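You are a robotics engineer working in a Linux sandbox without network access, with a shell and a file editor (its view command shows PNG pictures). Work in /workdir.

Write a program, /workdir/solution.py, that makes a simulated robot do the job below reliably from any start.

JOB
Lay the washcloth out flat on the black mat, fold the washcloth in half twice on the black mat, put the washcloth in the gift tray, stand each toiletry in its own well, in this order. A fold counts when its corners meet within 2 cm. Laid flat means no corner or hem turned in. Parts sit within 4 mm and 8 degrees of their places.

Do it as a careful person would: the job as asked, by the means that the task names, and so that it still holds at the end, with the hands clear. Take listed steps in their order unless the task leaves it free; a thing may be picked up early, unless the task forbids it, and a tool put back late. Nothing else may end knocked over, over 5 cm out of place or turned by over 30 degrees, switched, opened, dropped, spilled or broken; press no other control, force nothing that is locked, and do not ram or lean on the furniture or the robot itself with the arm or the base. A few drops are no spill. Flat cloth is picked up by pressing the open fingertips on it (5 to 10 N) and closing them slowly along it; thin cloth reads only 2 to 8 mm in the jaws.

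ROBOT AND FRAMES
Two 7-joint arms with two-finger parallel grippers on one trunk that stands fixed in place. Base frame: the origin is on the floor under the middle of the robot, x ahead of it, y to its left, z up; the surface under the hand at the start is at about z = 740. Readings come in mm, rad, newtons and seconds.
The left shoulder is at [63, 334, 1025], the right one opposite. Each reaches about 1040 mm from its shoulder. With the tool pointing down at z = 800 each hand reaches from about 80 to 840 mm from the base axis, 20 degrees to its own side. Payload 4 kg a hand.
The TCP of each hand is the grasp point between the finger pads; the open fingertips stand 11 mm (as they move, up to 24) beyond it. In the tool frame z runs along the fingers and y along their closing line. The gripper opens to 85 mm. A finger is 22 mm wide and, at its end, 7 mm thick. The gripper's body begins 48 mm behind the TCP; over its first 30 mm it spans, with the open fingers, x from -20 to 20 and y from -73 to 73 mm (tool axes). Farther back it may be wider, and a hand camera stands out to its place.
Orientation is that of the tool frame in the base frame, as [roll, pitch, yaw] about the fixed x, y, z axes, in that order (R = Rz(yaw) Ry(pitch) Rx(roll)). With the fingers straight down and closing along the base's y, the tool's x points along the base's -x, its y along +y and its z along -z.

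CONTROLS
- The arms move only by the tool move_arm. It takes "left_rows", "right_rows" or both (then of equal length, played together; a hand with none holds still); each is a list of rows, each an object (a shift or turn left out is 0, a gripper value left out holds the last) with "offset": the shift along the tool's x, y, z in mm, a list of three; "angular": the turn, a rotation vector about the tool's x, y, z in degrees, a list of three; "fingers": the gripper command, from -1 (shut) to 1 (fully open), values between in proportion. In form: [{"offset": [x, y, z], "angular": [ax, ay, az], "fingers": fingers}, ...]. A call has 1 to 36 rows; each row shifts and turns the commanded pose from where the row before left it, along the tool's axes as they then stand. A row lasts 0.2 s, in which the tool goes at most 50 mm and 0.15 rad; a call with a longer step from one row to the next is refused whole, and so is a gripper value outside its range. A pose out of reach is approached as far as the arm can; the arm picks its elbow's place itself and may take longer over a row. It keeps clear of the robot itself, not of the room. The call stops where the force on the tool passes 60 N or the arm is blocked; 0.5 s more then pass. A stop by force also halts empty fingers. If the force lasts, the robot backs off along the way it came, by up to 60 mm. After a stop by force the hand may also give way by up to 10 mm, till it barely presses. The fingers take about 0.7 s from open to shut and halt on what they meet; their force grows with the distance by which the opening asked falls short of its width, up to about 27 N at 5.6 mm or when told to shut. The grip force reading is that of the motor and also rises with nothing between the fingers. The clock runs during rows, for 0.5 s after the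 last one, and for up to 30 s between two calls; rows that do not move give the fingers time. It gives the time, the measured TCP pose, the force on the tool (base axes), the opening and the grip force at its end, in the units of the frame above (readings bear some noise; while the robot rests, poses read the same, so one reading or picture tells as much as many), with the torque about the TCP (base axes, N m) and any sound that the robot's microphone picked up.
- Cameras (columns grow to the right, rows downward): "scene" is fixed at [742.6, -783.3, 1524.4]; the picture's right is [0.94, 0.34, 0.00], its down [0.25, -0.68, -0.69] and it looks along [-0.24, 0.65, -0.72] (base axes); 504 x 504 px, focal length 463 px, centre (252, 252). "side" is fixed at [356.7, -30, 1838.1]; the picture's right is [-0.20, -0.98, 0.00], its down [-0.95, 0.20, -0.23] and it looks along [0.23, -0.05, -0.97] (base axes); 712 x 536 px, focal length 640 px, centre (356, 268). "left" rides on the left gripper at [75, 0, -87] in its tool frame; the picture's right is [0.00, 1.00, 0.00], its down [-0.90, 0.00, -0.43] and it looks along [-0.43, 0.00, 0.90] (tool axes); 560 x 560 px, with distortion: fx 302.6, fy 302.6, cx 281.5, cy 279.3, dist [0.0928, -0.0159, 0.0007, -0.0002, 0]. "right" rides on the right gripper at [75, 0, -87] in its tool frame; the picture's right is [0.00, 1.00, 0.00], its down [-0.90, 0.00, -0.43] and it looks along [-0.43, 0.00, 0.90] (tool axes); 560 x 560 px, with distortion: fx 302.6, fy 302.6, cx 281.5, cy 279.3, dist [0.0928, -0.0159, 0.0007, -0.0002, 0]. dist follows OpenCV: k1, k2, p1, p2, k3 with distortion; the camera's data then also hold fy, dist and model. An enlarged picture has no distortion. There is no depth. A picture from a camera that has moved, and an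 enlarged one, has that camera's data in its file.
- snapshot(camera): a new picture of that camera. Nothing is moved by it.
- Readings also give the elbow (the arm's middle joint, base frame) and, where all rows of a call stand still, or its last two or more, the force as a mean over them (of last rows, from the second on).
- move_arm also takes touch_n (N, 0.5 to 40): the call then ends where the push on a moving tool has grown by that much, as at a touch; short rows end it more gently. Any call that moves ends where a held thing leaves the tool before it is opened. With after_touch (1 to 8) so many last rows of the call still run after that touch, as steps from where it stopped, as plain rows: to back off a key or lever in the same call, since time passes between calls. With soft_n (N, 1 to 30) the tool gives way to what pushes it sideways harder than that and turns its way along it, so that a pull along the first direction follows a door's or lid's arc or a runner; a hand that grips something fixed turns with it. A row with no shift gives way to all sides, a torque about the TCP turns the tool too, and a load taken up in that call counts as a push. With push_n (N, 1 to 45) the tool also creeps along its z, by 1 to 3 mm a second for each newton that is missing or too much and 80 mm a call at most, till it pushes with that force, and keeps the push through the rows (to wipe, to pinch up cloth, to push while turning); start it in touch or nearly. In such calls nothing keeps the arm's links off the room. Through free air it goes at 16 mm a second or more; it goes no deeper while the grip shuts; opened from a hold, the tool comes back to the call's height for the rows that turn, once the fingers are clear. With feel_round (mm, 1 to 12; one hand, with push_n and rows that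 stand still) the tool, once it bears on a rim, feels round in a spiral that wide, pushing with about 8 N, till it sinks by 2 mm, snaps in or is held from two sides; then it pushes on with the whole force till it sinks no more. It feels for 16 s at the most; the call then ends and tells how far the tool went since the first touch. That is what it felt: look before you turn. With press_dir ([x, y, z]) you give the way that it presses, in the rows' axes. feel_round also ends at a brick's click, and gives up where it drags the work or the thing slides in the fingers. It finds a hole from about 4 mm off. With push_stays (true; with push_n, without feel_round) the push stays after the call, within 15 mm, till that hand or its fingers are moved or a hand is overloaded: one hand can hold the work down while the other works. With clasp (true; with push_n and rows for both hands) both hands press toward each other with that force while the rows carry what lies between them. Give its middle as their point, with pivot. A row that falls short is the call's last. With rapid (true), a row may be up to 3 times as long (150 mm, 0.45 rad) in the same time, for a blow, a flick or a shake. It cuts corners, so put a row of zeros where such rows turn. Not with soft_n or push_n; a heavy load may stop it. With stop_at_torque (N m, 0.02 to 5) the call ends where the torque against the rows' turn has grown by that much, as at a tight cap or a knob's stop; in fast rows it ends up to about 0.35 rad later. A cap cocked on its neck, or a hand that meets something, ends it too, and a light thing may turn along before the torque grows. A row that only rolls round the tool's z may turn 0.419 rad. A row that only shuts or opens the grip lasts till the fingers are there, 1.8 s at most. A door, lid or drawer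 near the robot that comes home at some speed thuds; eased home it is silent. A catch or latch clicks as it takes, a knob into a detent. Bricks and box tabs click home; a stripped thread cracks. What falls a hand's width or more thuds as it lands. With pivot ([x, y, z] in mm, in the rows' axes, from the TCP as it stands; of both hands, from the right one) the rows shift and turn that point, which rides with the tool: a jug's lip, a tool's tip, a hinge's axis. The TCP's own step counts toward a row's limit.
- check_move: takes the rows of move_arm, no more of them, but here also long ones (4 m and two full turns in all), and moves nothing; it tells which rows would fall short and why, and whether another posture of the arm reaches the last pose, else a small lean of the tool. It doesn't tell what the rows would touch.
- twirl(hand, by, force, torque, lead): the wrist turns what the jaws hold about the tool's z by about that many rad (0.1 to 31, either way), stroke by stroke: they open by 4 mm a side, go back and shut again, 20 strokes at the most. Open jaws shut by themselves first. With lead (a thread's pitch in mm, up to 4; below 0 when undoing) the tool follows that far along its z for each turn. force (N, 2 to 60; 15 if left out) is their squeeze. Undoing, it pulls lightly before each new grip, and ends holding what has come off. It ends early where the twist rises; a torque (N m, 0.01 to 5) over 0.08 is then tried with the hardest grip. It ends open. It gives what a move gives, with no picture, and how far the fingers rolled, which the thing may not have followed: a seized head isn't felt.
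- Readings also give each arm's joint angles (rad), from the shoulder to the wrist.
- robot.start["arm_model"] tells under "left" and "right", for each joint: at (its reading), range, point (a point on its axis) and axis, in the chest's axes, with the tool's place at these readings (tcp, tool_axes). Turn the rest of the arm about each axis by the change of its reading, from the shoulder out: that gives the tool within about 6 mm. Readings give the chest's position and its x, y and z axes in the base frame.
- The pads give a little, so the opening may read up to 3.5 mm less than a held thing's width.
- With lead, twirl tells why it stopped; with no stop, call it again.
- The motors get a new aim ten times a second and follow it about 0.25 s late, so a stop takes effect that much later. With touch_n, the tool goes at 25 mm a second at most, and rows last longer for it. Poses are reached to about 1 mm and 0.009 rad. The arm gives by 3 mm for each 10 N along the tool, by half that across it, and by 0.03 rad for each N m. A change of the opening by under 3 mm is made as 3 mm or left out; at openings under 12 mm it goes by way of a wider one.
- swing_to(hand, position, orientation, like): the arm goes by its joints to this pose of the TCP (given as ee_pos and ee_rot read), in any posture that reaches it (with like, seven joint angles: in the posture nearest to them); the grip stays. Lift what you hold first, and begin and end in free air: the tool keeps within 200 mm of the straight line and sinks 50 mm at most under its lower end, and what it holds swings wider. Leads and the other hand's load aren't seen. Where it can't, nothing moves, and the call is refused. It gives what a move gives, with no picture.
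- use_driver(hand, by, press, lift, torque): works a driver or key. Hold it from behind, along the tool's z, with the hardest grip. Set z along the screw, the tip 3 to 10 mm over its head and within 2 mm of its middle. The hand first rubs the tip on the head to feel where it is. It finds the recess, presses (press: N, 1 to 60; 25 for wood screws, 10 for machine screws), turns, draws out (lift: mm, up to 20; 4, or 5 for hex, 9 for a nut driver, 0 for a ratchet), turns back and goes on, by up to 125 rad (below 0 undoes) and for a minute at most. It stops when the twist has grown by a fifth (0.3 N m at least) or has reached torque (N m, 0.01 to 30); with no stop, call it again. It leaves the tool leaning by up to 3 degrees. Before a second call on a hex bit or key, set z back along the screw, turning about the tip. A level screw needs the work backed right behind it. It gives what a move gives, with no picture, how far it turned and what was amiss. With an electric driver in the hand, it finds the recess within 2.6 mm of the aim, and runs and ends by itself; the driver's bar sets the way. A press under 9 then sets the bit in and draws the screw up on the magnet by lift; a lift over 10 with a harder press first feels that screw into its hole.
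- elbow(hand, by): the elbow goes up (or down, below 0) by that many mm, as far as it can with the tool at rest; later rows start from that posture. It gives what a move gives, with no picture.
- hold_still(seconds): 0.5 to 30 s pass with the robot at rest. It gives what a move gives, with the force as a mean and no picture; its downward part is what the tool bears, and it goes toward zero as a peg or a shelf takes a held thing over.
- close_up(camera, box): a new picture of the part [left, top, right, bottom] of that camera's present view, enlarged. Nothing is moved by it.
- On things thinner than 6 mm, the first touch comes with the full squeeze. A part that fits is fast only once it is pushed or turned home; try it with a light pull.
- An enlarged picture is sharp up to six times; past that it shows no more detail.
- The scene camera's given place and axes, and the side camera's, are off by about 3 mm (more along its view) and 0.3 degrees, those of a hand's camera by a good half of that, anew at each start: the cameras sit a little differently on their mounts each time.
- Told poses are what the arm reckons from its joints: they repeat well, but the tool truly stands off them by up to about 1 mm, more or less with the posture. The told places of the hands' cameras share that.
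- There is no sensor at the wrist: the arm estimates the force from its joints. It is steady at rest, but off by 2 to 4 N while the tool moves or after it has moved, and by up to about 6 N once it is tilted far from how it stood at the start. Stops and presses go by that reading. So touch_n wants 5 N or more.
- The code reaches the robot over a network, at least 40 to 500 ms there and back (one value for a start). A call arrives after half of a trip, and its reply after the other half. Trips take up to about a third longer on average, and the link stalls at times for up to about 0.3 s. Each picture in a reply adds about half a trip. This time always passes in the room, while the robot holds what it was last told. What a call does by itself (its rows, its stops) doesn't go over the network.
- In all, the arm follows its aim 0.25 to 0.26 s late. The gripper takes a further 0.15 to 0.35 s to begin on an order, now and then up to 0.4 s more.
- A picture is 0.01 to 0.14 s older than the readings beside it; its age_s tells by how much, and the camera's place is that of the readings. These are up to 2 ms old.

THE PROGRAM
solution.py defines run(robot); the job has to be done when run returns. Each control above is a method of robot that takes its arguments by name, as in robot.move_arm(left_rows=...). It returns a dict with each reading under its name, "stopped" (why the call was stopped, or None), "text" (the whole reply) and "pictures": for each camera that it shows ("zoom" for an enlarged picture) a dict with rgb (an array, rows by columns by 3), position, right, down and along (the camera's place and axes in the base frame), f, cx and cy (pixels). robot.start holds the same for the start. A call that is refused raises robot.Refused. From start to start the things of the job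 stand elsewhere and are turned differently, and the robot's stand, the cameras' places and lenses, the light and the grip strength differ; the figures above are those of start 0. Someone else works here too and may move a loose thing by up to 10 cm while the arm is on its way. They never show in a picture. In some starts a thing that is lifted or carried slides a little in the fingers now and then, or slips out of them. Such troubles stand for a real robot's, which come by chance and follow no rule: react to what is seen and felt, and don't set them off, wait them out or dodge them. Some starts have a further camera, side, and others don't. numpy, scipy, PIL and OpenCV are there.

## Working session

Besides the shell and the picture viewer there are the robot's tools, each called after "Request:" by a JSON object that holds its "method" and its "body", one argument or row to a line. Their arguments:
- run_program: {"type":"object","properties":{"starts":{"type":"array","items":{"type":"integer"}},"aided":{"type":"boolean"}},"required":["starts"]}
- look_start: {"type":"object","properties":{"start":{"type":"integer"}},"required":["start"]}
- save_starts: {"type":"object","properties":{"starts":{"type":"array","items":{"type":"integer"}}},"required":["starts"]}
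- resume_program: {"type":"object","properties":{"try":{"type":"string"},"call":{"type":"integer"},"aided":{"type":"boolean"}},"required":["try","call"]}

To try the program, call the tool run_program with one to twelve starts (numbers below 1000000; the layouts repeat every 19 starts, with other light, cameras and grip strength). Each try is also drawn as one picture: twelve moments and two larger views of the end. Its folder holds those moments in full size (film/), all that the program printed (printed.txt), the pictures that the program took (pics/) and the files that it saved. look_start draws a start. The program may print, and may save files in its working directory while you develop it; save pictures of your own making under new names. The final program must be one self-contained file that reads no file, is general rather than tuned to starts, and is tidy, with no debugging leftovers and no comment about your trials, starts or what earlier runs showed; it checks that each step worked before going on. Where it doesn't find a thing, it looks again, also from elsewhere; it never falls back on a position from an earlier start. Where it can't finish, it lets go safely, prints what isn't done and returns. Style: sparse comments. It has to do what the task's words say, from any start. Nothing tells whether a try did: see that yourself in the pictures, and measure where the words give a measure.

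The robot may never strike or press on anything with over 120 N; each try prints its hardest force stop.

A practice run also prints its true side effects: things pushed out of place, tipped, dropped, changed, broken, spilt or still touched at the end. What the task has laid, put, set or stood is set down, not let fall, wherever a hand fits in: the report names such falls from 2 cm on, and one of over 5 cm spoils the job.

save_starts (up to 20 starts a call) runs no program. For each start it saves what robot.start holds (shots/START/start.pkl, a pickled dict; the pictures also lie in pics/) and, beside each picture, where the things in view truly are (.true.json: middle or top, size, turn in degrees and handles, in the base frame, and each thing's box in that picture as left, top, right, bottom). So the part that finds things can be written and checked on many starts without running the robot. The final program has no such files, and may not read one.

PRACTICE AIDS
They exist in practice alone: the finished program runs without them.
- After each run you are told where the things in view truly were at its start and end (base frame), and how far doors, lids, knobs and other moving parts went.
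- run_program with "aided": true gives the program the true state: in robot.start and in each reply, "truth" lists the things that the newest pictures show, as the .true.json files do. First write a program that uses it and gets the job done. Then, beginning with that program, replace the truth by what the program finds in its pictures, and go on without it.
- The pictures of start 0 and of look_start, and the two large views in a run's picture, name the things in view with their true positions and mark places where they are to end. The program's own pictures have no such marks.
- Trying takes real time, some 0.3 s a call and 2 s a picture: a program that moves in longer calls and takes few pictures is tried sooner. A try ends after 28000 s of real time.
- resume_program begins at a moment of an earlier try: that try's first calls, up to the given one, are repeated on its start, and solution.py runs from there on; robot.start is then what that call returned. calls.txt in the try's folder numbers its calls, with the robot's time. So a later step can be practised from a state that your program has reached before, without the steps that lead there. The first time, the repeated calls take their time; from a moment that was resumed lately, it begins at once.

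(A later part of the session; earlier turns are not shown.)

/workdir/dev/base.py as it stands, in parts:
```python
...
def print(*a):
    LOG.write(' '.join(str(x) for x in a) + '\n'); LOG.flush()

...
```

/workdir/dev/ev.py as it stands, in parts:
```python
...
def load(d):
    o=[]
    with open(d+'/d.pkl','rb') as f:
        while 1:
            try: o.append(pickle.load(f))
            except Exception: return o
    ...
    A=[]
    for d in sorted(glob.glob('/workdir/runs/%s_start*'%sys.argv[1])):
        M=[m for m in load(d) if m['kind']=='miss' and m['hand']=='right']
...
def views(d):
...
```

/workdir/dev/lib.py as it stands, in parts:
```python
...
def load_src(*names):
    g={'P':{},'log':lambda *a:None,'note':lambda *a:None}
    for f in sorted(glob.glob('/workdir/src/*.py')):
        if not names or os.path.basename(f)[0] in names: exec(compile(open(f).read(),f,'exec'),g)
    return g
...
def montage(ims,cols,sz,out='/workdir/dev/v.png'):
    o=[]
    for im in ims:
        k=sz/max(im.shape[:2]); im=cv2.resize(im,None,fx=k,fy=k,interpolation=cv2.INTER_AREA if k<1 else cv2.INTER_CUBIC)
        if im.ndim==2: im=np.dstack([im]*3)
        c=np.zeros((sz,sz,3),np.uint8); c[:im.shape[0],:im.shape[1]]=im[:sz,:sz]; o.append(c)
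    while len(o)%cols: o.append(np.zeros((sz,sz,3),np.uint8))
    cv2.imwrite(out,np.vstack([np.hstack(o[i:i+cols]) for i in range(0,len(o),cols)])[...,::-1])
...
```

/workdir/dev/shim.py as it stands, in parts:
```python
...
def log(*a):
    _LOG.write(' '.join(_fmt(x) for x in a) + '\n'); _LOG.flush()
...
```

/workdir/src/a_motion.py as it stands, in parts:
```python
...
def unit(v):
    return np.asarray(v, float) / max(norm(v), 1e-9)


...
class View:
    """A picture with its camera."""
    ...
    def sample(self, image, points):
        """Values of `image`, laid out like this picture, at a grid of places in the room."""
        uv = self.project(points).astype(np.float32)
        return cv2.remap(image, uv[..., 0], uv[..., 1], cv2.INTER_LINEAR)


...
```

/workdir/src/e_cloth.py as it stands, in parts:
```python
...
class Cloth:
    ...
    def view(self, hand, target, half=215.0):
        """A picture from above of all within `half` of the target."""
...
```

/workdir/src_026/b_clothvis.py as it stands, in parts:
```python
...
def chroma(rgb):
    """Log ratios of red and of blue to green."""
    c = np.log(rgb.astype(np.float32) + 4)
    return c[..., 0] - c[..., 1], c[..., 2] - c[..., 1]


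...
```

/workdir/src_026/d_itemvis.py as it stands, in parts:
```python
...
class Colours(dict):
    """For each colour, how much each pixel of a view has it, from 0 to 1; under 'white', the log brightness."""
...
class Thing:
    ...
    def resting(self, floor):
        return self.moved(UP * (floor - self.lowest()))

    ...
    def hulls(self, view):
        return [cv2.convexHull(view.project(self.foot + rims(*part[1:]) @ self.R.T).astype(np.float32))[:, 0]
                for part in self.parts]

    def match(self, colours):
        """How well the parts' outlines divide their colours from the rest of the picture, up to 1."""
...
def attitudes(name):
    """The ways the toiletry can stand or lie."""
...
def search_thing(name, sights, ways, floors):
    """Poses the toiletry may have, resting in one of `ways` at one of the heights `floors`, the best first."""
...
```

Request:
{"method": "run_program", "body": {
  "starts": [0,5,6,7,9,10,12,14],
  "aided": true
}}

```text
start 0: the program ran to its end; ended at 726 s after 397 calls; force stops 0; side effects: none; picture: runs/027_start0/film.png
truly, at the start (base frame, mm): washcloth middle [533.0, 50.0, 768.0], its own corners [[538.0, 116.0, 749.0], [492.0, 31.0, 745.0], [572.0, -81.0, 745.0], [579.0, 120.0, 745.0]], 29% lying open; gift tray top [486.0, -240.0, 746.0], turned -90.0 degrees; toner bottle middle [477.0, -466.0, 785.0], turned 88.0 degrees; cream jar middle [679.0, -408.0, 760.0], turned 4.0 degrees; soap carton middle [774.0, -454.0, 765.0], turned -64.0 degrees; serum bottle middle [480.0, -380.0, 778.0], turned -102.0 degrees; balm stick middle [390.0, -376.0, 771.0], turned -16.0 degrees; purple colour pan middle [496.0, -570.0, 744.0], turned -103.0 degrees; pink colour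 pan middle [416.0, -570.0, 744.0], turned -96.0 degrees; gold grid middle [646.0, -555.0, 744.0], turned -87.0 degrees; gift tray middle [526.0, -240.0, 758.0], turned -90.0 degrees; blue colour pan middle [476.0, -635.0, 744.0], turned -103.0 degrees; cream colour pan middle [536.0, -635.0, 744.0], turned -81.0 degrees; brown colour pan middle [416.0, -635.0, 744.0], turned -93.0 degrees; palette lid middle [681.0, -770.0, 839.0], turned to 112.0 degrees (shut 0.0, open 112.0); palette case middle [573.0, -770.0, 754.0], turned -90.0 degrees
truly, at the end (base frame, mm): washcloth middle [487.0, -243.0, 759.0], its own corners [[414.0, -182.0, 754.0], [410.0, -179.0, 760.0], [411.0, -196.0, 766.0], [421.0, -184.0, 749.0]], 27% lying open; black mat top [551.0, 80.0, 742.0], turned -90.0 degrees; gift tray top [486.0, -240.0, 746.0], turned -90.0 degrees; toner bottle middle [618.0, -160.0, 803.0], turned 88.0 degrees; cream jar middle [618.0, -209.0, 778.0], turned 4.0 degrees; soap carton middle [618.0, -255.0, 783.0], turned -90.0 degrees; serum bottle middle [618.0, -292.0, 796.0], turned -81.0 degrees; balm stick middle [619.0, -324.0, 789.0], turned 117.0 degrees; gift tray middle [526.0, -240.0, 758.0], turned -90.0 degrees; leaflet middle [898.0, -168.0, 873.0], turned -88.0 degrees; gold grid middle [646.0, -555.0, 744.0], turned -87.0 degrees
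truly, parts that move: palette lid turns from 0 (shut) to 112 (open) degrees: 112 at the start, 112 to 112 on the way, 112 at the end

start 5: the program ran to its end; ended at 741 s after 455 calls; force stops 0; side effects: none; picture: runs/027_start5/film.png
truly, at the start (base frame, mm): washcloth middle [518.0, 142.0, 765.0], its own corners [[486.0, 211.0, 746.0], [474.0, 114.0, 745.0], [591.0, 26.0, 745.0], [545.0, 230.0, 745.0]], 31% lying open; black mat top [501.0, 130.0, 742.0], turned -90.0 degrees; gift tray top [436.0, -190.0, 746.0], turned -90.0 degrees; toner bottle middle [685.0, -280.0, 785.0], turned -20.0 degrees; cream jar middle [513.0, -350.0, 760.0], turned -135.0 degrees; soap carton middle [614.0, -343.0, 765.0], turned -57.0 degrees; serum bottle middle [420.0, -334.0, 778.0], turned 65.0 degrees; balm stick middle [558.0, -408.0, 771.0], turned 38.0 degrees; purple colour pan middle [446.0, -520.0, 744.0], turned -103.0 degrees; gold grid middle [596.0, -505.0, 744.0], turned -87.0 degrees; gift tray middle [476.0, -190.0, 758.0], turned -90.0 degrees; pink colour pan middle [366.0, -520.0, 744.0], turned -96.0 degrees; cream colour pan middle [486.0, -585.0, 744.0], turned -81.0 degrees; blue colour pan middle [426.0, -585.0, 744.0], turned -103.0 degrees; brown colour pan middle [366.0, -585.0, 744.0], turned -93.0 degrees; leaflet middle [811.0, 56.0, 873.0], turned -88.0 degrees
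truly, at the end (base frame, mm): washcloth middle [436.0, -189.0, 759.0], its own corners [[361.0, -126.0, 754.0], [361.0, -127.0, 761.0], [361.0, -142.0, 766.0], [370.0, -128.0, 749.0]], 27% lying open; black mat top [501.0, 130.0, 742.0], turned -90.0 degrees; gift tray top [436.0, -191.0, 746.0], turned -90.0 degrees; toner bottle middle [567.0, -111.0, 803.0], turned 25.0 degrees; cream jar middle [568.0, -160.0, 778.0], turned 106.0 degrees; soap carton middle [568.0, -205.0, 783.0], turned 90.0 degrees; serum bottle middle [426.0, 60.0, 755.0], turned 30.0 degrees; balm stick middle [567.0, -276.0, 789.0], turned 46.0 degrees; palette lid middle [631.0, -720.0, 839.0], turned to 112.0 degrees (shut 0.0, open 112.0); cream colour pan middle [486.0, -585.0, 744.0], turned -81.0 degrees; gold grid middle [596.0, -505.0, 744.0], turned -87.0 degrees; purple colour pan middle [446.0, -520.0, 744.0], turned -102.0 degrees; blue colour pan middle [426.0, -585.0, 744.0], turned -103.0 degrees; palette case middle [522.0, -720.0, 754.0], turned -90.0 degrees; brown colour pan middle [366.0, -585.0, 744.0], turned -93.0 degrees; pink colour pan middle [366.0, -520.0, 744.0], turned -96.0 degrees
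truly, parts that move: palette lid turns from 0 (shut) to 112 (open) degrees: 112 at the start, 112 to 112 on the way, 112 at the end
Not done: standing the toiletries in their wells (not in their wells: serum bottle).

start 6: the program ran to its end; ended at 777 s after 495 calls; force stops 0; side effects: none; picture: runs/027_start6/film.png
truly, at the start (base frame, mm): washcloth middle [517.0, 175.0, 765.0], its own corners [[487.0, 243.0, 748.0], [474.0, 144.0, 745.0], [593.0, 60.0, 745.0], [543.0, 271.0, 745.0]], 31% lying open; black mat top [551.0, 180.0, 742.0], turned -90.0 degrees; gift tray top [486.0, -140.0, 746.0], turned -90.0 degrees; toner bottle middle [581.0, -293.0, 785.0], turned -157.0 degrees; cream jar middle [390.0, -376.0, 760.0], turned -79.0 degrees; soap carton middle [516.0, -366.0, 765.0], turned 160.0 degrees; serum bottle middle [731.0, -244.0, 778.0], turned 65.0 degrees; balm stick middle [736.0, -366.0, 771.0], turned 5.0 degrees; gift tray middle [526.0, -140.0, 758.0], turned -90.0 degrees; purple colour pan middle [496.0, -470.0, 744.0], turned -103.0 degrees; pink colour pan middle [416.0, -470.0, 744.0], turned -96.0 degrees; gold grid middle [646.0, -455.0, 744.0], turned -87.0 degrees; blue colour pan middle [476.0, -535.0, 744.0], turned -103.0 degrees; cream colour pan middle [536.0, -535.0, 744.0], turned -81.0 degrees; brown colour pan middle [416.0, -535.0, 744.0], turned -93.0 degrees; leaflet middle [900.0, 45.0, 873.0], turned -86.0 degrees
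truly, at the end (base frame, mm): washcloth middle [487.0, -144.0, 760.0], its own corners [[412.0, -95.0, 754.0], [409.0, -83.0, 760.0], [411.0, -95.0, 766.0], [418.0, -87.0, 750.0]], 26% lying open; black mat top [551.0, 180.0, 742.0], turned -90.0 degrees; gift tray top [485.0, -139.0, 746.0], turned -90.0 degrees; toner bottle middle [617.0, -60.0, 803.0], turned -154.0 degrees; cream jar middle [617.0, -108.0, 778.0], turned -97.0 degrees; soap carton middle [617.0, -153.0, 783.0], turned -90.0 degrees; serum bottle middle [477.0, 112.0, 754.0], turned -120.0 degrees; balm stick middle [618.0, -224.0, 789.0], turned 65.0 degrees; palette lid middle [681.0, -670.0, 839.0], turned to 112.0 degrees (shut 0.0, open 112.0); cream colour pan middle [536.0, -535.0, 744.0], turned -81.0 degrees; gold grid middle [647.0, -456.0, 744.0], turned -87.0 degrees; blue colour pan middle [476.0, -535.0, 744.0], turned -103.0 degrees; purple colour pan middle [496.0, -470.0, 744.0], turned -103.0 degrees; palette case middle [572.0, -670.0, 754.0], turned -90.0 degrees; brown colour pan middle [416.0, -535.0, 744.0], turned -93.0 degrees; pink colour pan middle [416.0, -470.0, 744.0], turned -96.0 degrees
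truly, parts that move: palette lid turns from 0 (shut) to 112 (open) degrees: 112 at the start, 112 to 112 on the way, 112 at the end
Not done: standing the toiletries in their wells (not in their wells: serum bottle).

start 7: the program ran to its end; ended at 1075 s after 615 calls; force stops 0; side effects: none; picture: runs/027_start7/film.png
truly, at the start (base frame, mm): washcloth middle [492.0, 203.0, 764.0], its own corners [[474.0, 266.0, 748.0], [444.0, 172.0, 745.0], [570.0, 77.0, 745.0], [499.0, 285.0, 745.0]], 32% lying open; black mat top [451.0, 230.0, 742.0], turned -90.0 degrees; gift tray top [386.0, -90.0, 746.0], turned -90.0 degrees; toner bottle middle [282.0, -262.0, 785.0], turned 91.0 degrees; cream jar middle [346.0, -250.0, 760.0], turned -7.0 degrees; soap carton middle [670.0, -317.0, 765.0], turned 141.0 degrees; serum bottle middle [448.0, -238.0, 778.0], turned 36.0 degrees; balm stick middle [492.0, -302.0, 771.0], turned -54.0 degrees; gold grid middle [546.0, -405.0, 744.0], turned -87.0 degrees; gift tray middle [426.0, -90.0, 758.0], turned -90.0 degrees; purple colour pan middle [396.0, -420.0, 744.0], turned -103.0 degrees; cream colour pan middle [436.0, -485.0, 744.0], turned -81.0 degrees; pink colour pan middle [316.0, -420.0, 744.0], turned -96.0 degrees; blue colour pan middle [376.0, -485.0, 744.0], turned -103.0 degrees; palette lid middle [581.0, -620.0, 839.0], turned to 112.0 degrees (shut 0.0, open 112.0); brown colour pan middle [316.0, -485.0, 744.0], turned -93.0 degrees
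truly, at the end (base frame, mm): washcloth middle [385.0, -92.0, 759.0], its own corners [[312.0, -31.0, 756.0], [317.0, -26.0, 762.0], [313.0, -41.0, 767.0], [316.0, -30.0, 749.0]], 25% lying open; black mat top [451.0, 230.0, 742.0], turned -90.0 degrees; gift tray top [386.0, -88.0, 746.0], turned -90.0 degrees; toner bottle middle [329.0, 46.0, 758.0], turned -108.0 degrees; cream jar middle [518.0, -58.0, 778.0], turned -8.0 degrees; soap carton middle [518.0, -102.0, 783.0], turned -90.0 degrees; serum bottle middle [392.0, 185.0, 755.0], turned 60.0 degrees; balm stick middle [518.0, -208.0, 770.0], turned -40.0 degrees; gift tray middle [426.0, -88.0, 758.0], turned -90.0 degrees; gold grid middle [546.0, -405.0, 744.0], turned -87.0 degrees; purple colour pan middle [396.0, -420.0, 744.0], turned -103.0 degrees; leaflet middle [794.0, 164.0, 873.0], turned -86.0 degrees; cream colour pan middle [436.0, -485.0, 744.0], turned -81.0 degrees; pink colour pan middle [316.0, -420.0, 744.0], turned -96.0 degrees
truly, parts that move: palette lid turns from 0 (shut) to 112 (open) degrees: 112 at the start, 112 to 112 on the way, 112 at the end
Not done: standing the toiletries in their wells (not in their wells: toner bottle, serum bottle, balm stick).

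start 9: the program ran to its end; ended at 953 s after 540 calls; force stops 0; side effects: none; picture: runs/027_start9/film.png
truly, at the start (base frame, mm): washcloth middle [415.0, 148.0, 765.0], its own corners [[424.0, 221.0, 747.0], [366.0, 146.0, 745.0], [422.0, 9.0, 745.0], [471.0, 216.0, 746.0]], 30% lying open; black mat top [401.0, 130.0, 742.0], turned -90.0 degrees; gift tray top [336.0, -190.0, 746.0], turned -90.0 degrees; toner bottle middle [516.0, -361.0, 785.0], turned 14.0 degrees; cream jar middle [597.0, -346.0, 760.0], turned 91.0 degrees; soap carton middle [428.0, -331.0, 765.0], turned 112.0 degrees; serum bottle middle [291.0, -330.0, 778.0], turned 180.0 degrees; balm stick middle [205.0, -227.0, 771.0], turned -97.0 degrees; leaflet middle [739.0, -102.0, 873.0], turned -88.0 degrees; gold grid middle [496.0, -505.0, 744.0], turned -87.0 degrees; purple colour pan middle [346.0, -520.0, 744.0], turned -103.0 degrees; cream colour pan middle [386.0, -585.0, 744.0], turned -81.0 degrees; palette lid middle [531.0, -720.0, 839.0], turned to 112.0 degrees (shut 0.0, open 112.0); blue colour pan middle [326.0, -585.0, 744.0], turned -103.0 degrees; pink colour pan middle [266.0, -520.0, 744.0], turned -96.0 degrees; gift tray middle [376.0, -190.0, 758.0], turned -90.0 degrees
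truly, at the end (base frame, mm): washcloth middle [341.0, -197.0, 759.0], its own corners [[272.0, -141.0, 754.0], [265.0, -132.0, 757.0], [266.0, -146.0, 764.0], [276.0, -138.0, 749.0]], 26% lying open; black mat top [401.0, 130.0, 742.0], turned -90.0 degrees; gift tray top [336.0, -190.0, 746.0], turned -90.0 degrees; toner bottle middle [468.0, -111.0, 803.0], turned 6.0 degrees; cream jar middle [470.0, -155.0, 789.0], turned 137.0 degrees; soap carton middle [468.0, -205.0, 783.0], turned 90.0 degrees; serum bottle middle [325.0, 60.0, 754.0], turned 30.0 degrees; balm stick middle [468.0, -275.0, 789.0], turned 156.0 degrees; gift tray middle [376.0, -190.0, 758.0], turned -90.0 degrees; leaflet middle [739.0, -102.0, 873.0], turned -88.0 degrees; gold grid middle [496.0, -505.0, 744.0], turned -87.0 degrees
truly, parts that move: palette lid turns from 0 (shut) to 112 (open) degrees: 112 at the start, 112 to 112 on the way, 112 at the end
Not done: standing the toiletries in their wells (not in their wells: cream jar, serum bottle).

start 10: the program ran to its end; ended at 955 s after 550 calls; force stops 0; side effects: none; picture: runs/027_start10/film.png
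truly, at the start (base frame, mm): washcloth middle [477.0, 183.0, 764.0], its own corners [[496.0, 253.0, 747.0], [422.0, 189.0, 745.0], [458.0, 44.0, 745.0], [544.0, 243.0, 745.0]], 32% lying open; black mat top [451.0, 180.0, 742.0], turned -90.0 degrees; gift tray top [386.0, -140.0, 746.0], turned -90.0 degrees; toner bottle middle [619.0, -208.0, 785.0], turned -123.0 degrees; cream jar middle [518.0, -318.0, 760.0], turned -49.0 degrees; soap carton middle [367.0, -320.0, 765.0], turned -112.0 degrees; serum bottle middle [439.0, -338.0, 778.0], turned 18.0 degrees; balm stick middle [410.0, -405.0, 771.0], turned 147.0 degrees; leaflet middle [769.0, 58.0, 873.0], turned -102.0 degrees; gold grid middle [546.0, -455.0, 744.0], turned -87.0 degrees; purple colour pan middle [396.0, -470.0, 744.0], turned -103.0 degrees; gift tray middle [426.0, -140.0, 758.0], turned -90.0 degrees; cream colour pan middle [436.0, -535.0, 744.0], turned -81.0 degrees; pink colour pan middle [316.0, -470.0, 744.0], turned -96.0 degrees; blue colour pan middle [376.0, -535.0, 744.0], turned -103.0 degrees; palette lid middle [581.0, -670.0, 839.0], turned to 112.0 degrees (shut 0.0, open 112.0)
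truly, at the end (base frame, mm): washcloth middle [486.0, -237.0, 759.0], its own corners [[439.0, -158.0, 755.0], [440.0, -153.0, 761.0], [434.0, -165.0, 766.0], [438.0, -158.0, 749.0]], 26% lying open; black mat top [451.0, 180.0, 742.0], turned -90.0 degrees; gift tray top [491.0, -233.0, 746.0], turned -111.0 degrees; toner bottle middle [643.0, -204.0, 803.0], turned -97.0 degrees; cream jar middle [626.0, -250.0, 778.0], turned 104.0 degrees; soap carton middle [610.0, -293.0, 783.0], turned 71.0 degrees; serum bottle middle [597.0, -328.0, 796.0], turned -12.0 degrees; balm stick middle [584.0, -359.0, 789.0], turned 13.0 degrees; gift tray middle [529.0, -247.0, 758.0], turned -111.0 degrees; gold grid middle [546.0, -460.0, 744.0], turned -86.0 degrees; leaflet middle [769.0, 58.0, 873.0], turned -102.0 degrees; purple colour pan middle [396.0, -470.0, 744.0], turned -103.0 degrees; cream colour pan middle [436.0, -535.0, 744.0], turned -81.0 degrees
truly, parts that move: palette lid turns from 0 (shut) to 112 (open) degrees: 112 at the start, 112 to 112 on the way, 112 at the end

start 12: the program ran to its end; ended at 1280 s after 715 calls; force stops 0; side effects: none; picture: runs/027_start12/film.png
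truly, at the start (base frame, mm): washcloth middle [496.0, 231.0, 766.0], its own corners [[491.0, 296.0, 749.0], [452.0, 204.0, 745.0], [568.0, 100.0, 745.0], [510.0, 297.0, 745.0]], 30% lying open; gift tray top [436.0, -90.0, 746.0], turned -90.0 degrees; toner bottle middle [654.0, -234.0, 785.0], turned -76.0 degrees; cream jar middle [342.0, -345.0, 760.0], turned 162.0 degrees; soap carton middle [365.0, -278.0, 765.0], turned 175.0 degrees; serum bottle middle [483.0, -346.0, 778.0], turned -171.0 degrees; balm stick middle [704.0, -277.0, 771.0], turned -173.0 degrees; purple colour pan middle [446.0, -420.0, 744.0], turned -103.0 degrees; pink colour pan middle [366.0, -420.0, 744.0], turned -96.0 degrees; gold grid middle [596.0, -405.0, 744.0], turned -87.0 degrees; cream colour pan middle [486.0, -485.0, 744.0], turned -81.0 degrees; blue colour pan middle [426.0, -485.0, 744.0], turned -103.0 degrees; gift tray middle [476.0, -90.0, 758.0], turned -90.0 degrees; brown colour pan middle [366.0, -485.0, 744.0], turned -93.0 degrees; palette lid middle [631.0, -620.0, 839.0], turned to 112.0 degrees (shut 0.0, open 112.0); leaflet middle [810.0, 90.0, 873.0], turned -103.0 degrees
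truly, at the end (base frame, mm): washcloth middle [436.0, -94.0, 759.0], its own corners [[362.0, -32.0, 754.0], [362.0, -28.0, 760.0], [367.0, -42.0, 766.0], [369.0, -34.0, 749.0]], 26% lying open; black mat top [501.0, 230.0, 742.0], turned -90.0 degrees; gift tray top [436.0, -90.0, 746.0], turned -90.0 degrees; toner bottle middle [568.0, -11.0, 803.0], turned 103.0 degrees; cream jar middle [569.0, -59.0, 778.0], turned -152.0 degrees; soap carton middle [568.0, -105.0, 783.0], turned -90.0 degrees; serum bottle middle [568.0, -142.0, 796.0], turned -171.0 degrees; balm stick middle [568.0, -175.0, 789.0], turned -150.0 degrees; gift tray middle [476.0, -90.0, 758.0], turned -90.0 degrees; leaflet middle [810.0, 90.0, 873.0], turned -103.0 degrees; gold grid middle [596.0, -405.0, 744.0], turned -87.0 degrees
truly, parts that move: palette lid turns from 0 (shut) to 112 (open) degrees: 112 at the start, 112 to 112 on the way, 112 at the end

start 14: the program ran to its end; ended at 836 s after 558 calls; force stops 0; side effects: none; picture: runs/027_start14/film.png
truly, at the start (base frame, mm): washcloth middle [628.0, 76.0, 766.0], its own corners [[604.0, 143.0, 747.0], [590.0, 44.0, 745.0], [702.0, -38.0, 745.0], [647.0, 160.0, 745.0]], 29% lying open; black mat top [651.0, 30.0, 742.0], turned -90.0 degrees; gift tray top [586.0, -290.0, 746.0], turned -90.0 degrees; toner bottle middle [814.0, -437.0, 785.0], turned 176.0 degrees; cream jar middle [531.0, -436.0, 760.0], turned 12.0 degrees; soap carton middle [607.0, -533.0, 765.0], turned 80.0 degrees; serum bottle middle [682.0, -447.0, 778.0], turned -49.0 degrees; balm stick middle [530.0, -523.0, 771.0], turned 48.0 degrees; pink colour pan middle [516.0, -620.0, 744.0], turned -96.0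 degrees; gift tray middle [626.0, -290.0, 758.0], turned -90.0 degrees; purple colour pan middle [596.0, -620.0, 744.0], turned -103.0 degrees; brown colour pan middle [516.0, -685.0, 744.0], turned -93.0 degrees; blue colour pan middle [576.0, -685.0, 744.0], turned -103.0 degrees; cream colour pan middle [636.0, -685.0, 744.0], turned -81.0 degrees; gold grid middle [746.0, -605.0, 744.0], turned -87.0 degrees
truly, at the end (base frame, mm): washcloth middle [634.0, -313.0, 759.0], its own corners [[578.0, -243.0, 754.0], [583.0, -227.0, 760.0], [578.0, -238.0, 765.0], [581.0, -245.0, 749.0]], 26% lying open; black mat top [651.0, 30.0, 742.0], turned -90.0 degrees; gift tray top [634.0, -305.0, 746.0], turned -103.0 degrees; toner bottle middle [781.0, -256.0, 803.0], turned -132.0 degrees; cream jar middle [771.0, -304.0, 778.0], turned 50.0 degrees; soap carton middle [760.0, -349.0, 783.0], turned 77.0 degrees; serum bottle middle [752.0, -384.0, 796.0], turned -57.0 degrees; balm stick middle [744.0, -418.0, 789.0], turned 115.0 degrees; gift tray middle [673.0, -314.0, 758.0], turned -103.0 degrees; leaflet middle [971.0, -202.0, 873.0], turned -88.0 degrees; gold grid middle [745.0, -609.0, 744.0], turned -86.0 degrees; purple colour pan middle [596.0, -620.0, 744.0], turned -103.0 degrees
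truly, parts that move: palette lid turns from 0 (shut) to 112 (open) degrees: 112 at the start, 112 to 112 on the way, 112 at the end
```

```bash
cd /workdir; cat > dev/s3.sh <<'E'
cd /workdir; for d in $(ls -dv runs/$1_start${2:-*}); do echo; echo "== $d"; awk '/RESULT survey/{f=1} f' $d/log.txt | grep -E "RESULT (DROP|inspect|plan|coax|felt|depth|survey)|TROUBLE" | grep -v "test drop" | sed -E 's/RESULT //; s/TROUBLE the /!/; s/ q 0.00 0.00//; s/\.[0-9]+//g; s/, /,/g; s/^depth (....).*/in-\1/; s/ (bottle|stick|jar|carton)//; s/^survey ([0-9]).*/sv\1/; s/inspect/I/; s/is no longer where it was seen/gone/; s/tilt /t/g' | tr '\n' '|' | cut -c1-${3:-1500}; done; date
E
sh dev/s3.sh 027
```

```text
== runs/027_start0
sv2|in-tone|in-crea|DROPPED soap ([201,-52,752],90)|sv2|DROPPED serum ([61,-143,753],90)|sv2|DROPPED balm ([126,-137,749],90)|sv2|I soap [726,-292,752] t89 err [-0,-0,0] t90|plan 15 15 29|!soap slipped out of the fingers|sv2|I seru [581,-382,752] t89 err [-0,1,-0] t90|plan 115 15 68|I seru [574,-415,778] t0 err [-0,-0,0] t0|in-seru|I balm [652,-376,749] t89 err [0,0,0] t90|plan 3 15 53|I balm [644,-462,771] t0 err [-0,0,0] t0|in-balm|I soap [477,11,752] t90 err [0,0,-2] t90|plan 106 15 69|I soap [474,12,765] t0 err [-0,-0,-2] t0|in-soap|

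== runs/027_start5
sv2|in-tone|DROPPED cream ([73,-58,796],0)|sv2|I crea [551,-251,794] t0 q 0 0 err [1,-1,-1] t0|plan 2597 11 58|I crea [457,-418,760] t0 err [-0,-1,0] t0|in-crea|DROPPED soap ([104,-130,752],90)|sv2|DROPPED serum ([-70,-288,752],90)|sv2|DROPPED balm ([88,-184,760],66)|sv2|I soap [581,-322,752] t90 err [-0,-0,0] t90|plan 71 11 55|I soap [457,-367,765] t0 err [0,-1,0] t0|in-soap|I seru [406,-481,752] t89 err [0,-1,0] t90|plan 9 15 23|!serum gone|sv9|I balm [565,-387,749] t89 err [0,-1,0] t90|plan 47 15 66|I balm [597,-368,771] t0 err [0,-0,0] t0|in-balm|sv2|!serum gone|sv9|

== runs/027_start6
sv2|in-tone|!cream gone|sv2|DROPPED soap ([52,-230,752],90)|sv2|DROPPED serum ([156,-54,808],21)|sv2|in-balm|DROPPED cream ([-24,-148,760],0)|sv2|I soap [577,-369,752] t90 err [0,0,0] t90|plan 14 15 56|I soap [574,-313,765] t180 err [-0,0,0] t0|TROUBLE there is no room to stand the soap up|sv2|I seru [698,-199,752] t89 err [-0,0,0] t90|plan 8 8 23|!serum gone|sv2|I crea [501,-286,760] t0 err [0,0,0] t0|in-crea|I soap [574,-313,765] t179 err [-0,0,0] t0|TROUBLE there is no room to stand the soap up|sv2|I seru [698,-199,752] t89 err [-0,0,0] t90|plan 8 9 24|!serum gone|sv9|I soap [574,-314,765] t90 err [-0,-0,0] t0|plan 12 15 30|I soap [505,-313,765] t0 err [0,-0,0] t0|in-soap|sv2|!serum gone|sv9|

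== runs/027_start7
sv2|DROPPED toner ([24,-124,756],90)|sv2|in-crea|DROPPED soap ([234,-16,752],90)|sv2|I seru [500,-284,752] t89 err [-0,-0,-0] t90|plan 8 15 26|!serum gone|sv9|DROPPED balm ([93,-118,770],33)|sv3|I tone [450,-214,756] t89 err [0,-0,0] t90|plan 8 -1 -7|coaxed|I tone [449,-219,756] t89 err [-0,-0,0] t90|plan 8 -1 -7|coaxed|I tone [449,-219,756] t89 err [-0,-0,0] t90|plan 8 -1 -7|coaxed|I tone [449,-224,756] t89 err [-0,-0,0] t90|plan 8 -1 -8|coaxed|I tone [449,-229,756] t89 err [-0,-0,0] t90|plan 8 -1 -8|I tone [376,161,782] t90 q 0 0 err [0,-0,0] t90|plan 132 14 63|coaxed|!toner could not be stood up|sv2|I soap [660,-106,752] t90 err [0,0,0] t90|plan 7 15 44|I soap [659,-107,752] t90 err [-0,-0,0] t90|plan 54 15 69|I soap [659,-107,765] t0 err [-0,-0,0] t0|in-soap|!serum gone|sv9|I crea [517,-58,776] t1 q 0 0 err [-0,-0,-1] t0|TROUBLE there is no room to stand the cream up|sv2|!balm gone|sv2|I tone [376,161,782] t91 q 0 0 err [-0,-0,0] t90|plan 123 15 68|!toner slipped out of the fingers|sv6|!serum gone|sv6|!balm gone|sv4|I tone [328,46,756] t89 err [-0,0,-2] t90|TROUBLE there is no room to stand the toner up|

== runs/027_start9
sv2|DROPPED toner ([155,-132,785],0)|sv2|!cream slipped out of the fingers|sv2|in-soap|DROPPED serum ([116,-144,752],90)|sv2|in-balm|I tone [532,-321,785] t0 err [0,0,0] t0|in-tone|I crea [594,-353,760] t0 err [0,0,0] t0|DROPPED cream ([93,34,789],61)|sv3|!cream gone|sv7|!cream gone|sv3|I seru [491,-333,752] t89 err [-0,-0,-0] t90|plan 16 6 18|!serum gone|sv9|!cream gone|sv7|!serum gone|sv9|!cream gone|sv7|!serum gone|sv9|!cream gone|

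== runs/027_start10
sv2|in-tone|DROPPED cream ([124,-159,761],90)|sv2|DROPPED soap ([92,-78,788],90)|sv3|I soap [519,-217,786] t90 err [-0,0,-1] t90|plan 22 6 51|I soap [337,-316,765] t90 err [0,-0,0] t0|plan 10 15 27|I soap [378,110,765] t0 err [0,0,-2] t0|in-soap|DROPPED serum ([94,-82,788],90)|sv3|I seru [522,-223,787] t89 q 0 0 err [0,0,-1] t90|plan 132 8 56|!serum gone|sv3|!serum gone|sv3|DROPPED balm ([43,-158,749],90)|sv2|I crea [550,-298,761] t89 err [0,0,0] t90|plan 79 15 62|I crea [545,-366,760] t0 err [0,0,0] t0|in-crea|I seru [522,-223,787] t89 q 0 0 err [0,0,-0] t90|plan 142 8 57|I seru [546,-316,778] t0 err [0,0,0] t0|in-seru|I balm [471,-299,749] t89 err [0,-0,0] t90|plan 12 15 28|I balm [384,112,749] t89 err [1,1,-2] t90|plan 121 15 69|I balm [382,111,771] t0 err [0,0,-2] t0|!balm did not go into its well|sv2|I balm [382,112,771] t0 err [0,1,-2] t0|in-balm|

== runs/027_start12
sv2|DROPPED toner ([124,32,792],90)|sv2|I tone [601,-56,791] t90 q 0 0 err [0,0,-0] t90|plan 36 11 49|I tone [597,-264,785] t0 err [1,-0,0] t0|in-tone|DROPPED cream ([-47,-175,760],0)|sv2|DROPPED soap ([9,-147,752],90)|sv2|in-seru|DROPPED balm ([47,-203,749],90)|sv2|I crea [429,-266,760] t0 err [1,0,0] t0|in-crea|I soap [488,-237,752] t90 err [1,-0,0] t90|plan 6 15 28|!soap slipped out of the fingers|sv7|I balm [525,-294,749] t89 err [0,-0,0] t90|plan 17 15 59|I balm [528,-265,771] t0 err [0,-0,0] t0|in-balm|I soap [448,106,752] t90 err [1,-0,-2] t90|plan 13 15 44|I soap [448,104,752] t89 err [0,-0,-2] t90|plan 81 15 69|!soap slipped out of the fingers|sv7|I soap [449,103,752] t89 err [1,-0,-2] t90|plan 81 15 69|I soap [447,104,765] t0 err [0,-1,-2] t0|in-soap|

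== runs/027_start14
sv2|in-tone|DROPPED cream ([22,-160,760],0)|sv2|DROPPED soap ([144,-223,756],90)|sv2|!serum gone|sv2|DROPPED balm ([66,-227,749],90)|sv2|I crea [649,-450,760] t0 err [0,0,0] t0|in-crea|I soap [772,-513,752] t89 err [1,-0,-4] t90|plan 20 15 35|I soap [533,-512,752] t89 err [-0,0,0] t90|plan 38 15 62|I soap [534,-511,765] t90 err [0,0,0] t0|plan 30 15 44|I soap [535,-511,765] t90 err [-0,-0,0] t0|plan 122 15 69|I soap [537,-511,765] t90 err [0,-0,1] t90|plan 91 15 67|I soap [539,-509,765] t180|TROUBLE there is no room to stand the soap up|sv2|in-seru|I balm [692,-518,749] t89|plan 4 15 25|I balm [577,-38,749] t89|plan 55 15 69|I balm [574,-37,771] t0|!balm did not go into its well|sv2|I soap [539,-509,765] t180|TROUBLE there is no room to stand the soap up|sv2|I balm [575,-37,771] t0|in-balm|I soap [539,-509,765] t180|TROUBLE there is no room to stand the soap up|sv2|I soap [539,-509,765] t0|in-soap|
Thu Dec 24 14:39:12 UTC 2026
```

```bash
cd /workdir/dev; cat > t_ins.py <<'E'
import re,sys,glob,numpy as np,pickle
from ev import *; from lib import *
out=[]
for r in sys.argv[1:]:
  for d in sorted(glob.glob('/workdir/runs/%s_start*'%r)):
    V=views(d); L=open(d+'/log.txt').read().split('\n'); n=0; hist=[]
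    for i,l in enumerate(L):
        m=re.match(r'#(\d+) (\w+)',l)
        if m: n=int(m.group(1)); hist.append(m.group(2)[0])
        elif l.startswith(('THING','RESULT','TROUBLE')): hist=[]
        if l.startswith('SEARCH') and hist.count('c')==3 and 's' not in hist[-1:]:
            name=' '.join(l.split()[1:3]); vs=[v for v in V if v['n']<=n][-3:]
            T=[t for t in vs[-1]['truth'] if t['name']==name and 'centre' in t]
            out.append(dict(tag=d[-11:].replace('_start',' ')+' #%d'%n,name=name,vs=vs,T=T[0] if T else None,res=[x for x in L[i+1:i+4] if x.startswith(('RESULT insp','TROUBLE'))][0],search=l))
pickle.dump(out,open('ins.pkl','wb')); print(len(out))
for k,o in enumerate(out):
    if 'TROUBLE' in o['res']: print(k,o['tag'],o['search'][7:],o['T'] and (o['T']['centre'],o['T']['tilt']))
print([ (k,o['tag']) for k,o in enumerate(out) if o['name'][:2]=='so'])
E
python3 t_ins.py 027
```

```text
92
11 027 10 #321 serum bottle ([522.8, -223.3, 787.5], 0.00, 0.50, 0.19) ([522.0, -224.0, 788.0], 90)
49 /027 5 #344 serum bottle ([426.3, 58.0, 753.9], 0.00, 0.41, 0.21) ([426.0, 60.0, 755.0], 90)
52 /027 5 #429 serum bottle ([426.3, 58.1, 753.5], 0.00, 0.37, 0.19) ([426.0, 60.0, 755.0], 90)
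59 /027 6 #384 serum bottle ([476.9, 110.6, 754.0], 0.00, 0.39, 0.05) ([477.0, 112.0, 754.0], 90)
62 /027 6 #469 serum bottle ([477.4, 112.5, 753.5], 0.00, 0.38, 0.04) ([477.0, 112.0, 754.0], 90)
64 /027 7 #222 serum bottle ([377.9, 159.7, 754.3], 0.00, 0.37, 0.00) ([378.0, 161.0, 755.0], 90)
74 /027 7 #460 serum bottle ([373.3, 179.5, 785.9], 0.00, 0.12, 0.01) ([379.0, 161.0, 754.0], 90)
76 /027 7 #509 balm stick ([521.8, -217.8, 785.5], 0.00, 0.37, 0.18) ([518.0, -208.0, 770.0], 35)
78 /027 7 #560 serum bottle ([391.7, 183.8, 753.8], 0.00, 0.38, -0.02) ([392.0, 185.0, 755.0], 90)
79 /027 7 #586 balm stick ([521.7, -217.8, 785.5], 0.00, 0.37, 0.18) ([518.0, -208.0, 770.0], 35)
83 /027 9 #315 cream jar ([472.6, -157.4, 796.4], 0.00, 0.23, 0.25) ([470.0, -155.0, 789.0], 61)
84 /027 9 #342 cream jar ([472.0, -158.8, 794.9], 0.00, 0.24, 0.28) ([470.0, -155.0, 789.0], 61)
86 /027 9 #381 serum bottle ([324.8, 58.6, 753.8], 0.00, 0.43, 0.24) ([325.0, 60.0, 754.0], 90)
87 /027 9 #413 cream jar ([276.4, -869.3, 747.9], 0.00, 0.17, 0.32) ([470.0, -155.0, 789.0], 61)
88 /027 9 #441 serum bottle ([324.7, 58.7, 753.6], 0.00, 0.41, 0.24) ([325.0, 60.0, 754.0], 90)
89 /027 9 #473 cream jar ([277.0, -846.9, 747.8], 0.00, 0.18, 0.39) ([470.0, -155.0, 789.0], 61)
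90 /027 9 #501 serum bottle ([324.8, 58.5, 753.7], 0.00, 0.40, 0.25) ([325.0, 60.0, 754.0], 90)
91 /027 9 #533 cream jar ([280.2, -853.4, 748.1], 0.00, 0.14, 0.36) ([470.0, -155.0, 789.0], 61)
[(0, '/027 0 #240'), (5, '/027 0 #354'), (6, '/027 0 #373'), (7, '027 10 #208'), (8, '027 10 #227'), (9, '027 10 #246'), (23, '027 12 #537'), (26, '027 12 #617'), (27, '027 12 #636'), (28, '027 12 #672'), (29, '027 12 #691'), (31, '027 14 #272'), (32, '027 14 #291'), (33, '027 14 #310'), (34, '027 14 #329'), (35, '027 14 #348'), (36, '027 14 #367'), (40, '027 14 #476'), (42, '027 14 #517'), (43, '027 14 #534'), (46, '/027 5 #282'), (47, '/027 5 #301'), (53, '/027 6 #266'), (54, '/027 6 #285'), (57, '/027 6 #348'), (60, '/027 6 #416'), (61, '/027 6 #435'), (71, '/027 7 #398'), (72, '/027 7 #417'), (73, '/027 7 #436')]
```

```bash
cd /workdir/dev; cat > ins.py <<'E'
import pickle; from lib import *
g=load_src('a','b','c','d'); globals().update(g)
np.set_printoptions(precision=2,suppress=True,linewidth=200)
I=pickle.load(open('ins.pkl','rb'))
def sights(k):
    o=[]
    for v in I[k]['vs']:
        w=View(pic(v['file'])); w.origin,w.axes=v['origin'],v['axes']; o.append(Colours(w,v['cast']))
    return o
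E
python3 - <<'E'
from ins import *
ims=[]
for k in (49,59,64,11,83,76):
    c=sights(k)[0]; h=c.view.rgb.shape[0]; s=slice(h//5,h*4//5); ims.append(c.view.rgb[s,s]); ims.append(np.uint8(255*np.dstack([c['orange'],c['gold'],c['purple']]))[s,s])
for k in (54,33,34,8):
    for c in sights(k): h=c.view.rgb.shape[0]; s=slice(h*3//10,h*7//10); ims.append(c.view.rgb[s,s])
montage(ims,6,200)
E
```

```text
(no output)
```

View /workdir/dev/v.png

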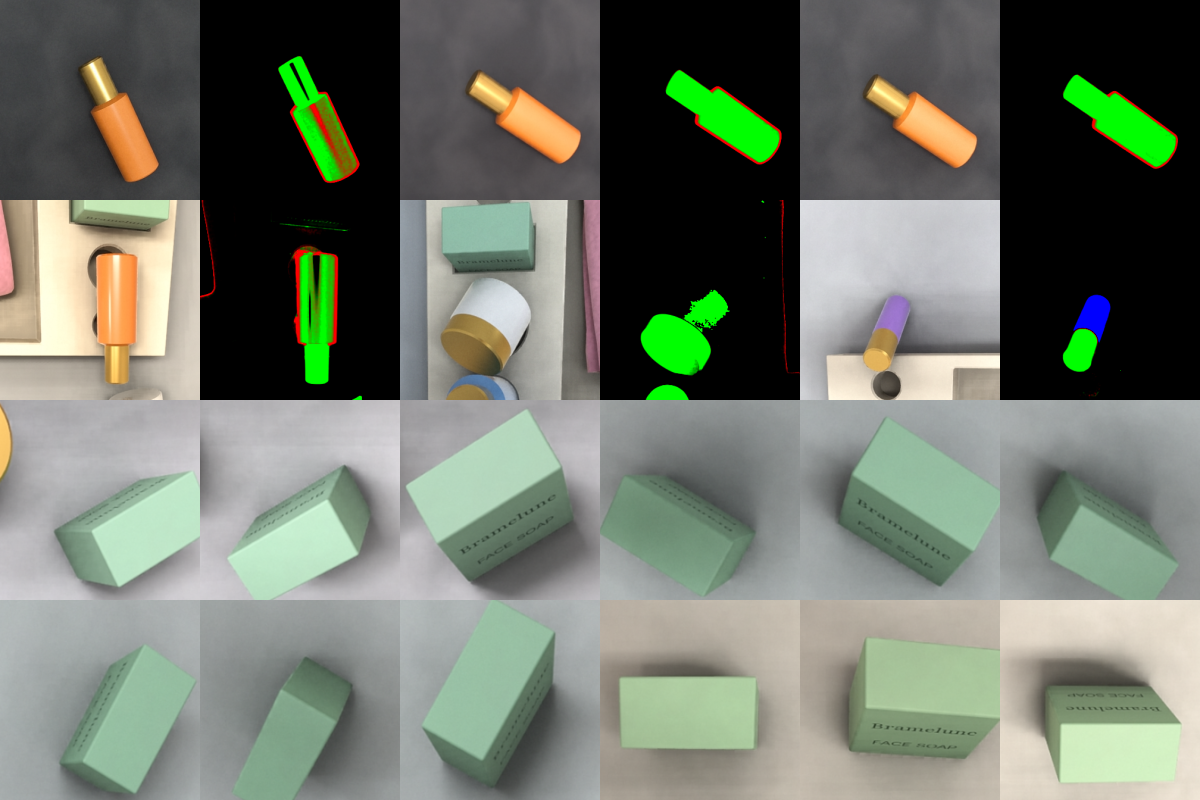

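```bash
cd /workdir/dev; python3 - <<'E'
from ins import *
for k in (49,59,64,11,86,1,48):
    c=sights(k)[0]; rgb=cv2.GaussianBlur(c.view.rgb.astype(np.float32),(0,0),1); r,b=chroma(rgb); ca=I[k]['vs'][0]['cast']; r-=ca[0]; b-=ca[1]
    hue=np.degrees(np.arctan2(b,r)); st=np.hypot(r,b)
    g['convincing']=lambda t:True
    t=search_thing(I[k]['name'],sights(k),attitudes(I[k]['name']),(740,770))[0]
    s=''
    for h in t.hulls(c.view):
        m=np.zeros(hue.shape,np.uint8); cv2.fillConvexPoly(m,np.int32(h),1); m=cv2.erode(m,None,iterations=6)>0
        s+=' | hue %s st %.2f rgb %s'%(np.percentile(hue[m],[10,50,90]).astype(int),np.median(st[m]),np.median(rgb[m],0).astype(int))
    print(k,ca,s)
ims=[]
for k in (54,33,34,8,0,35,47,73):
    S=sights(k); t=max(search_thing('soap carton',S,attitudes('soap carton'),(740,770)),key=lambda t:t.score+.04*t.upright); t=t.resting(740)
    view = max((c.view for c in S), key=lambda v: abs(unit(v.origin - t.middle) @ t.R[:, 0]))
    face = t.middle + t.R[:, 0] * np.sign((view.origin - t.middle) @ t.R[:, 0]) * 12; st=np.arange(-30,30,.25)
    ims.append(view.sample(view.rgb,face-st[:,None,None]*t.R[:,2]+st[:,None]*t.R[:,1]))
montage(ims,4,240)
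E
grep -h LABEL ../runs/027_start14/log.txt | head -5
```

```text
49 [-0.03  0.  ]  | hue [-59 -54 -50] st 0.91 rgb [239 144  66] | hue [-76 -70 -69] st 0.69 rgb [207 170  86]
59 [0.01 0.02]  | hue [-63 -61 -59] st 0.64 rgb [254 183 104] | hue [-84 -70 -69] st 0.66 rgb [245 192 103]
64 [-0.01  0.02]  | hue [-62 -60 -58] st 0.59 rgb [254 189 114] | hue [-84 -71 -69] st 0.66 rgb [243 197 105]
11 [ 0.05 -0.07]  | hue [-58 -55 -53] st 0.73 rgb [254 162  79] | hue [-81 -71 -70] st 0.69 rgb [224 172  81]
86 [-0.06  0.05]  | hue [-58 -54 -51] st 0.87 rgb [224 141  72] | hue [-76 -70 -69] st 0.67 rgb [191 160  88]
1 [-0.06  0.03]  | hue [-52 -47 -43] st 0.83 rgb [159  94  51] | hue [-71 -70 -68] st 0.70 rgb [161 135  71]
48 [-0.03  0.  ]  | hue [-49 -48 -47] st 0.86 rgb [180 102  50] | hue [-73 -70 -68] st 0.71 rgb [152 122  61]
LABEL ((343.27, 0.02), (23.71, 0.18), (343.27, -0.02), (23.71, -0.18))
LABEL ((391.23, 0.90), (33.05, 0.01), (391.23, -0.90), (33.05, -0.01))
LABEL ((-6.41, 0.68), (31.14, -0.01), (-6.41, -0.68), (31.14, 0.01))
LABEL ((-94.57, -6.47), (14.93, -0.48), (-94.57, 6.47), (14.93, 0.48))
LABEL ((7.33, 0.46), (22.14, 0.52), (7.33, -0.46), (22.14, -0.52))
```

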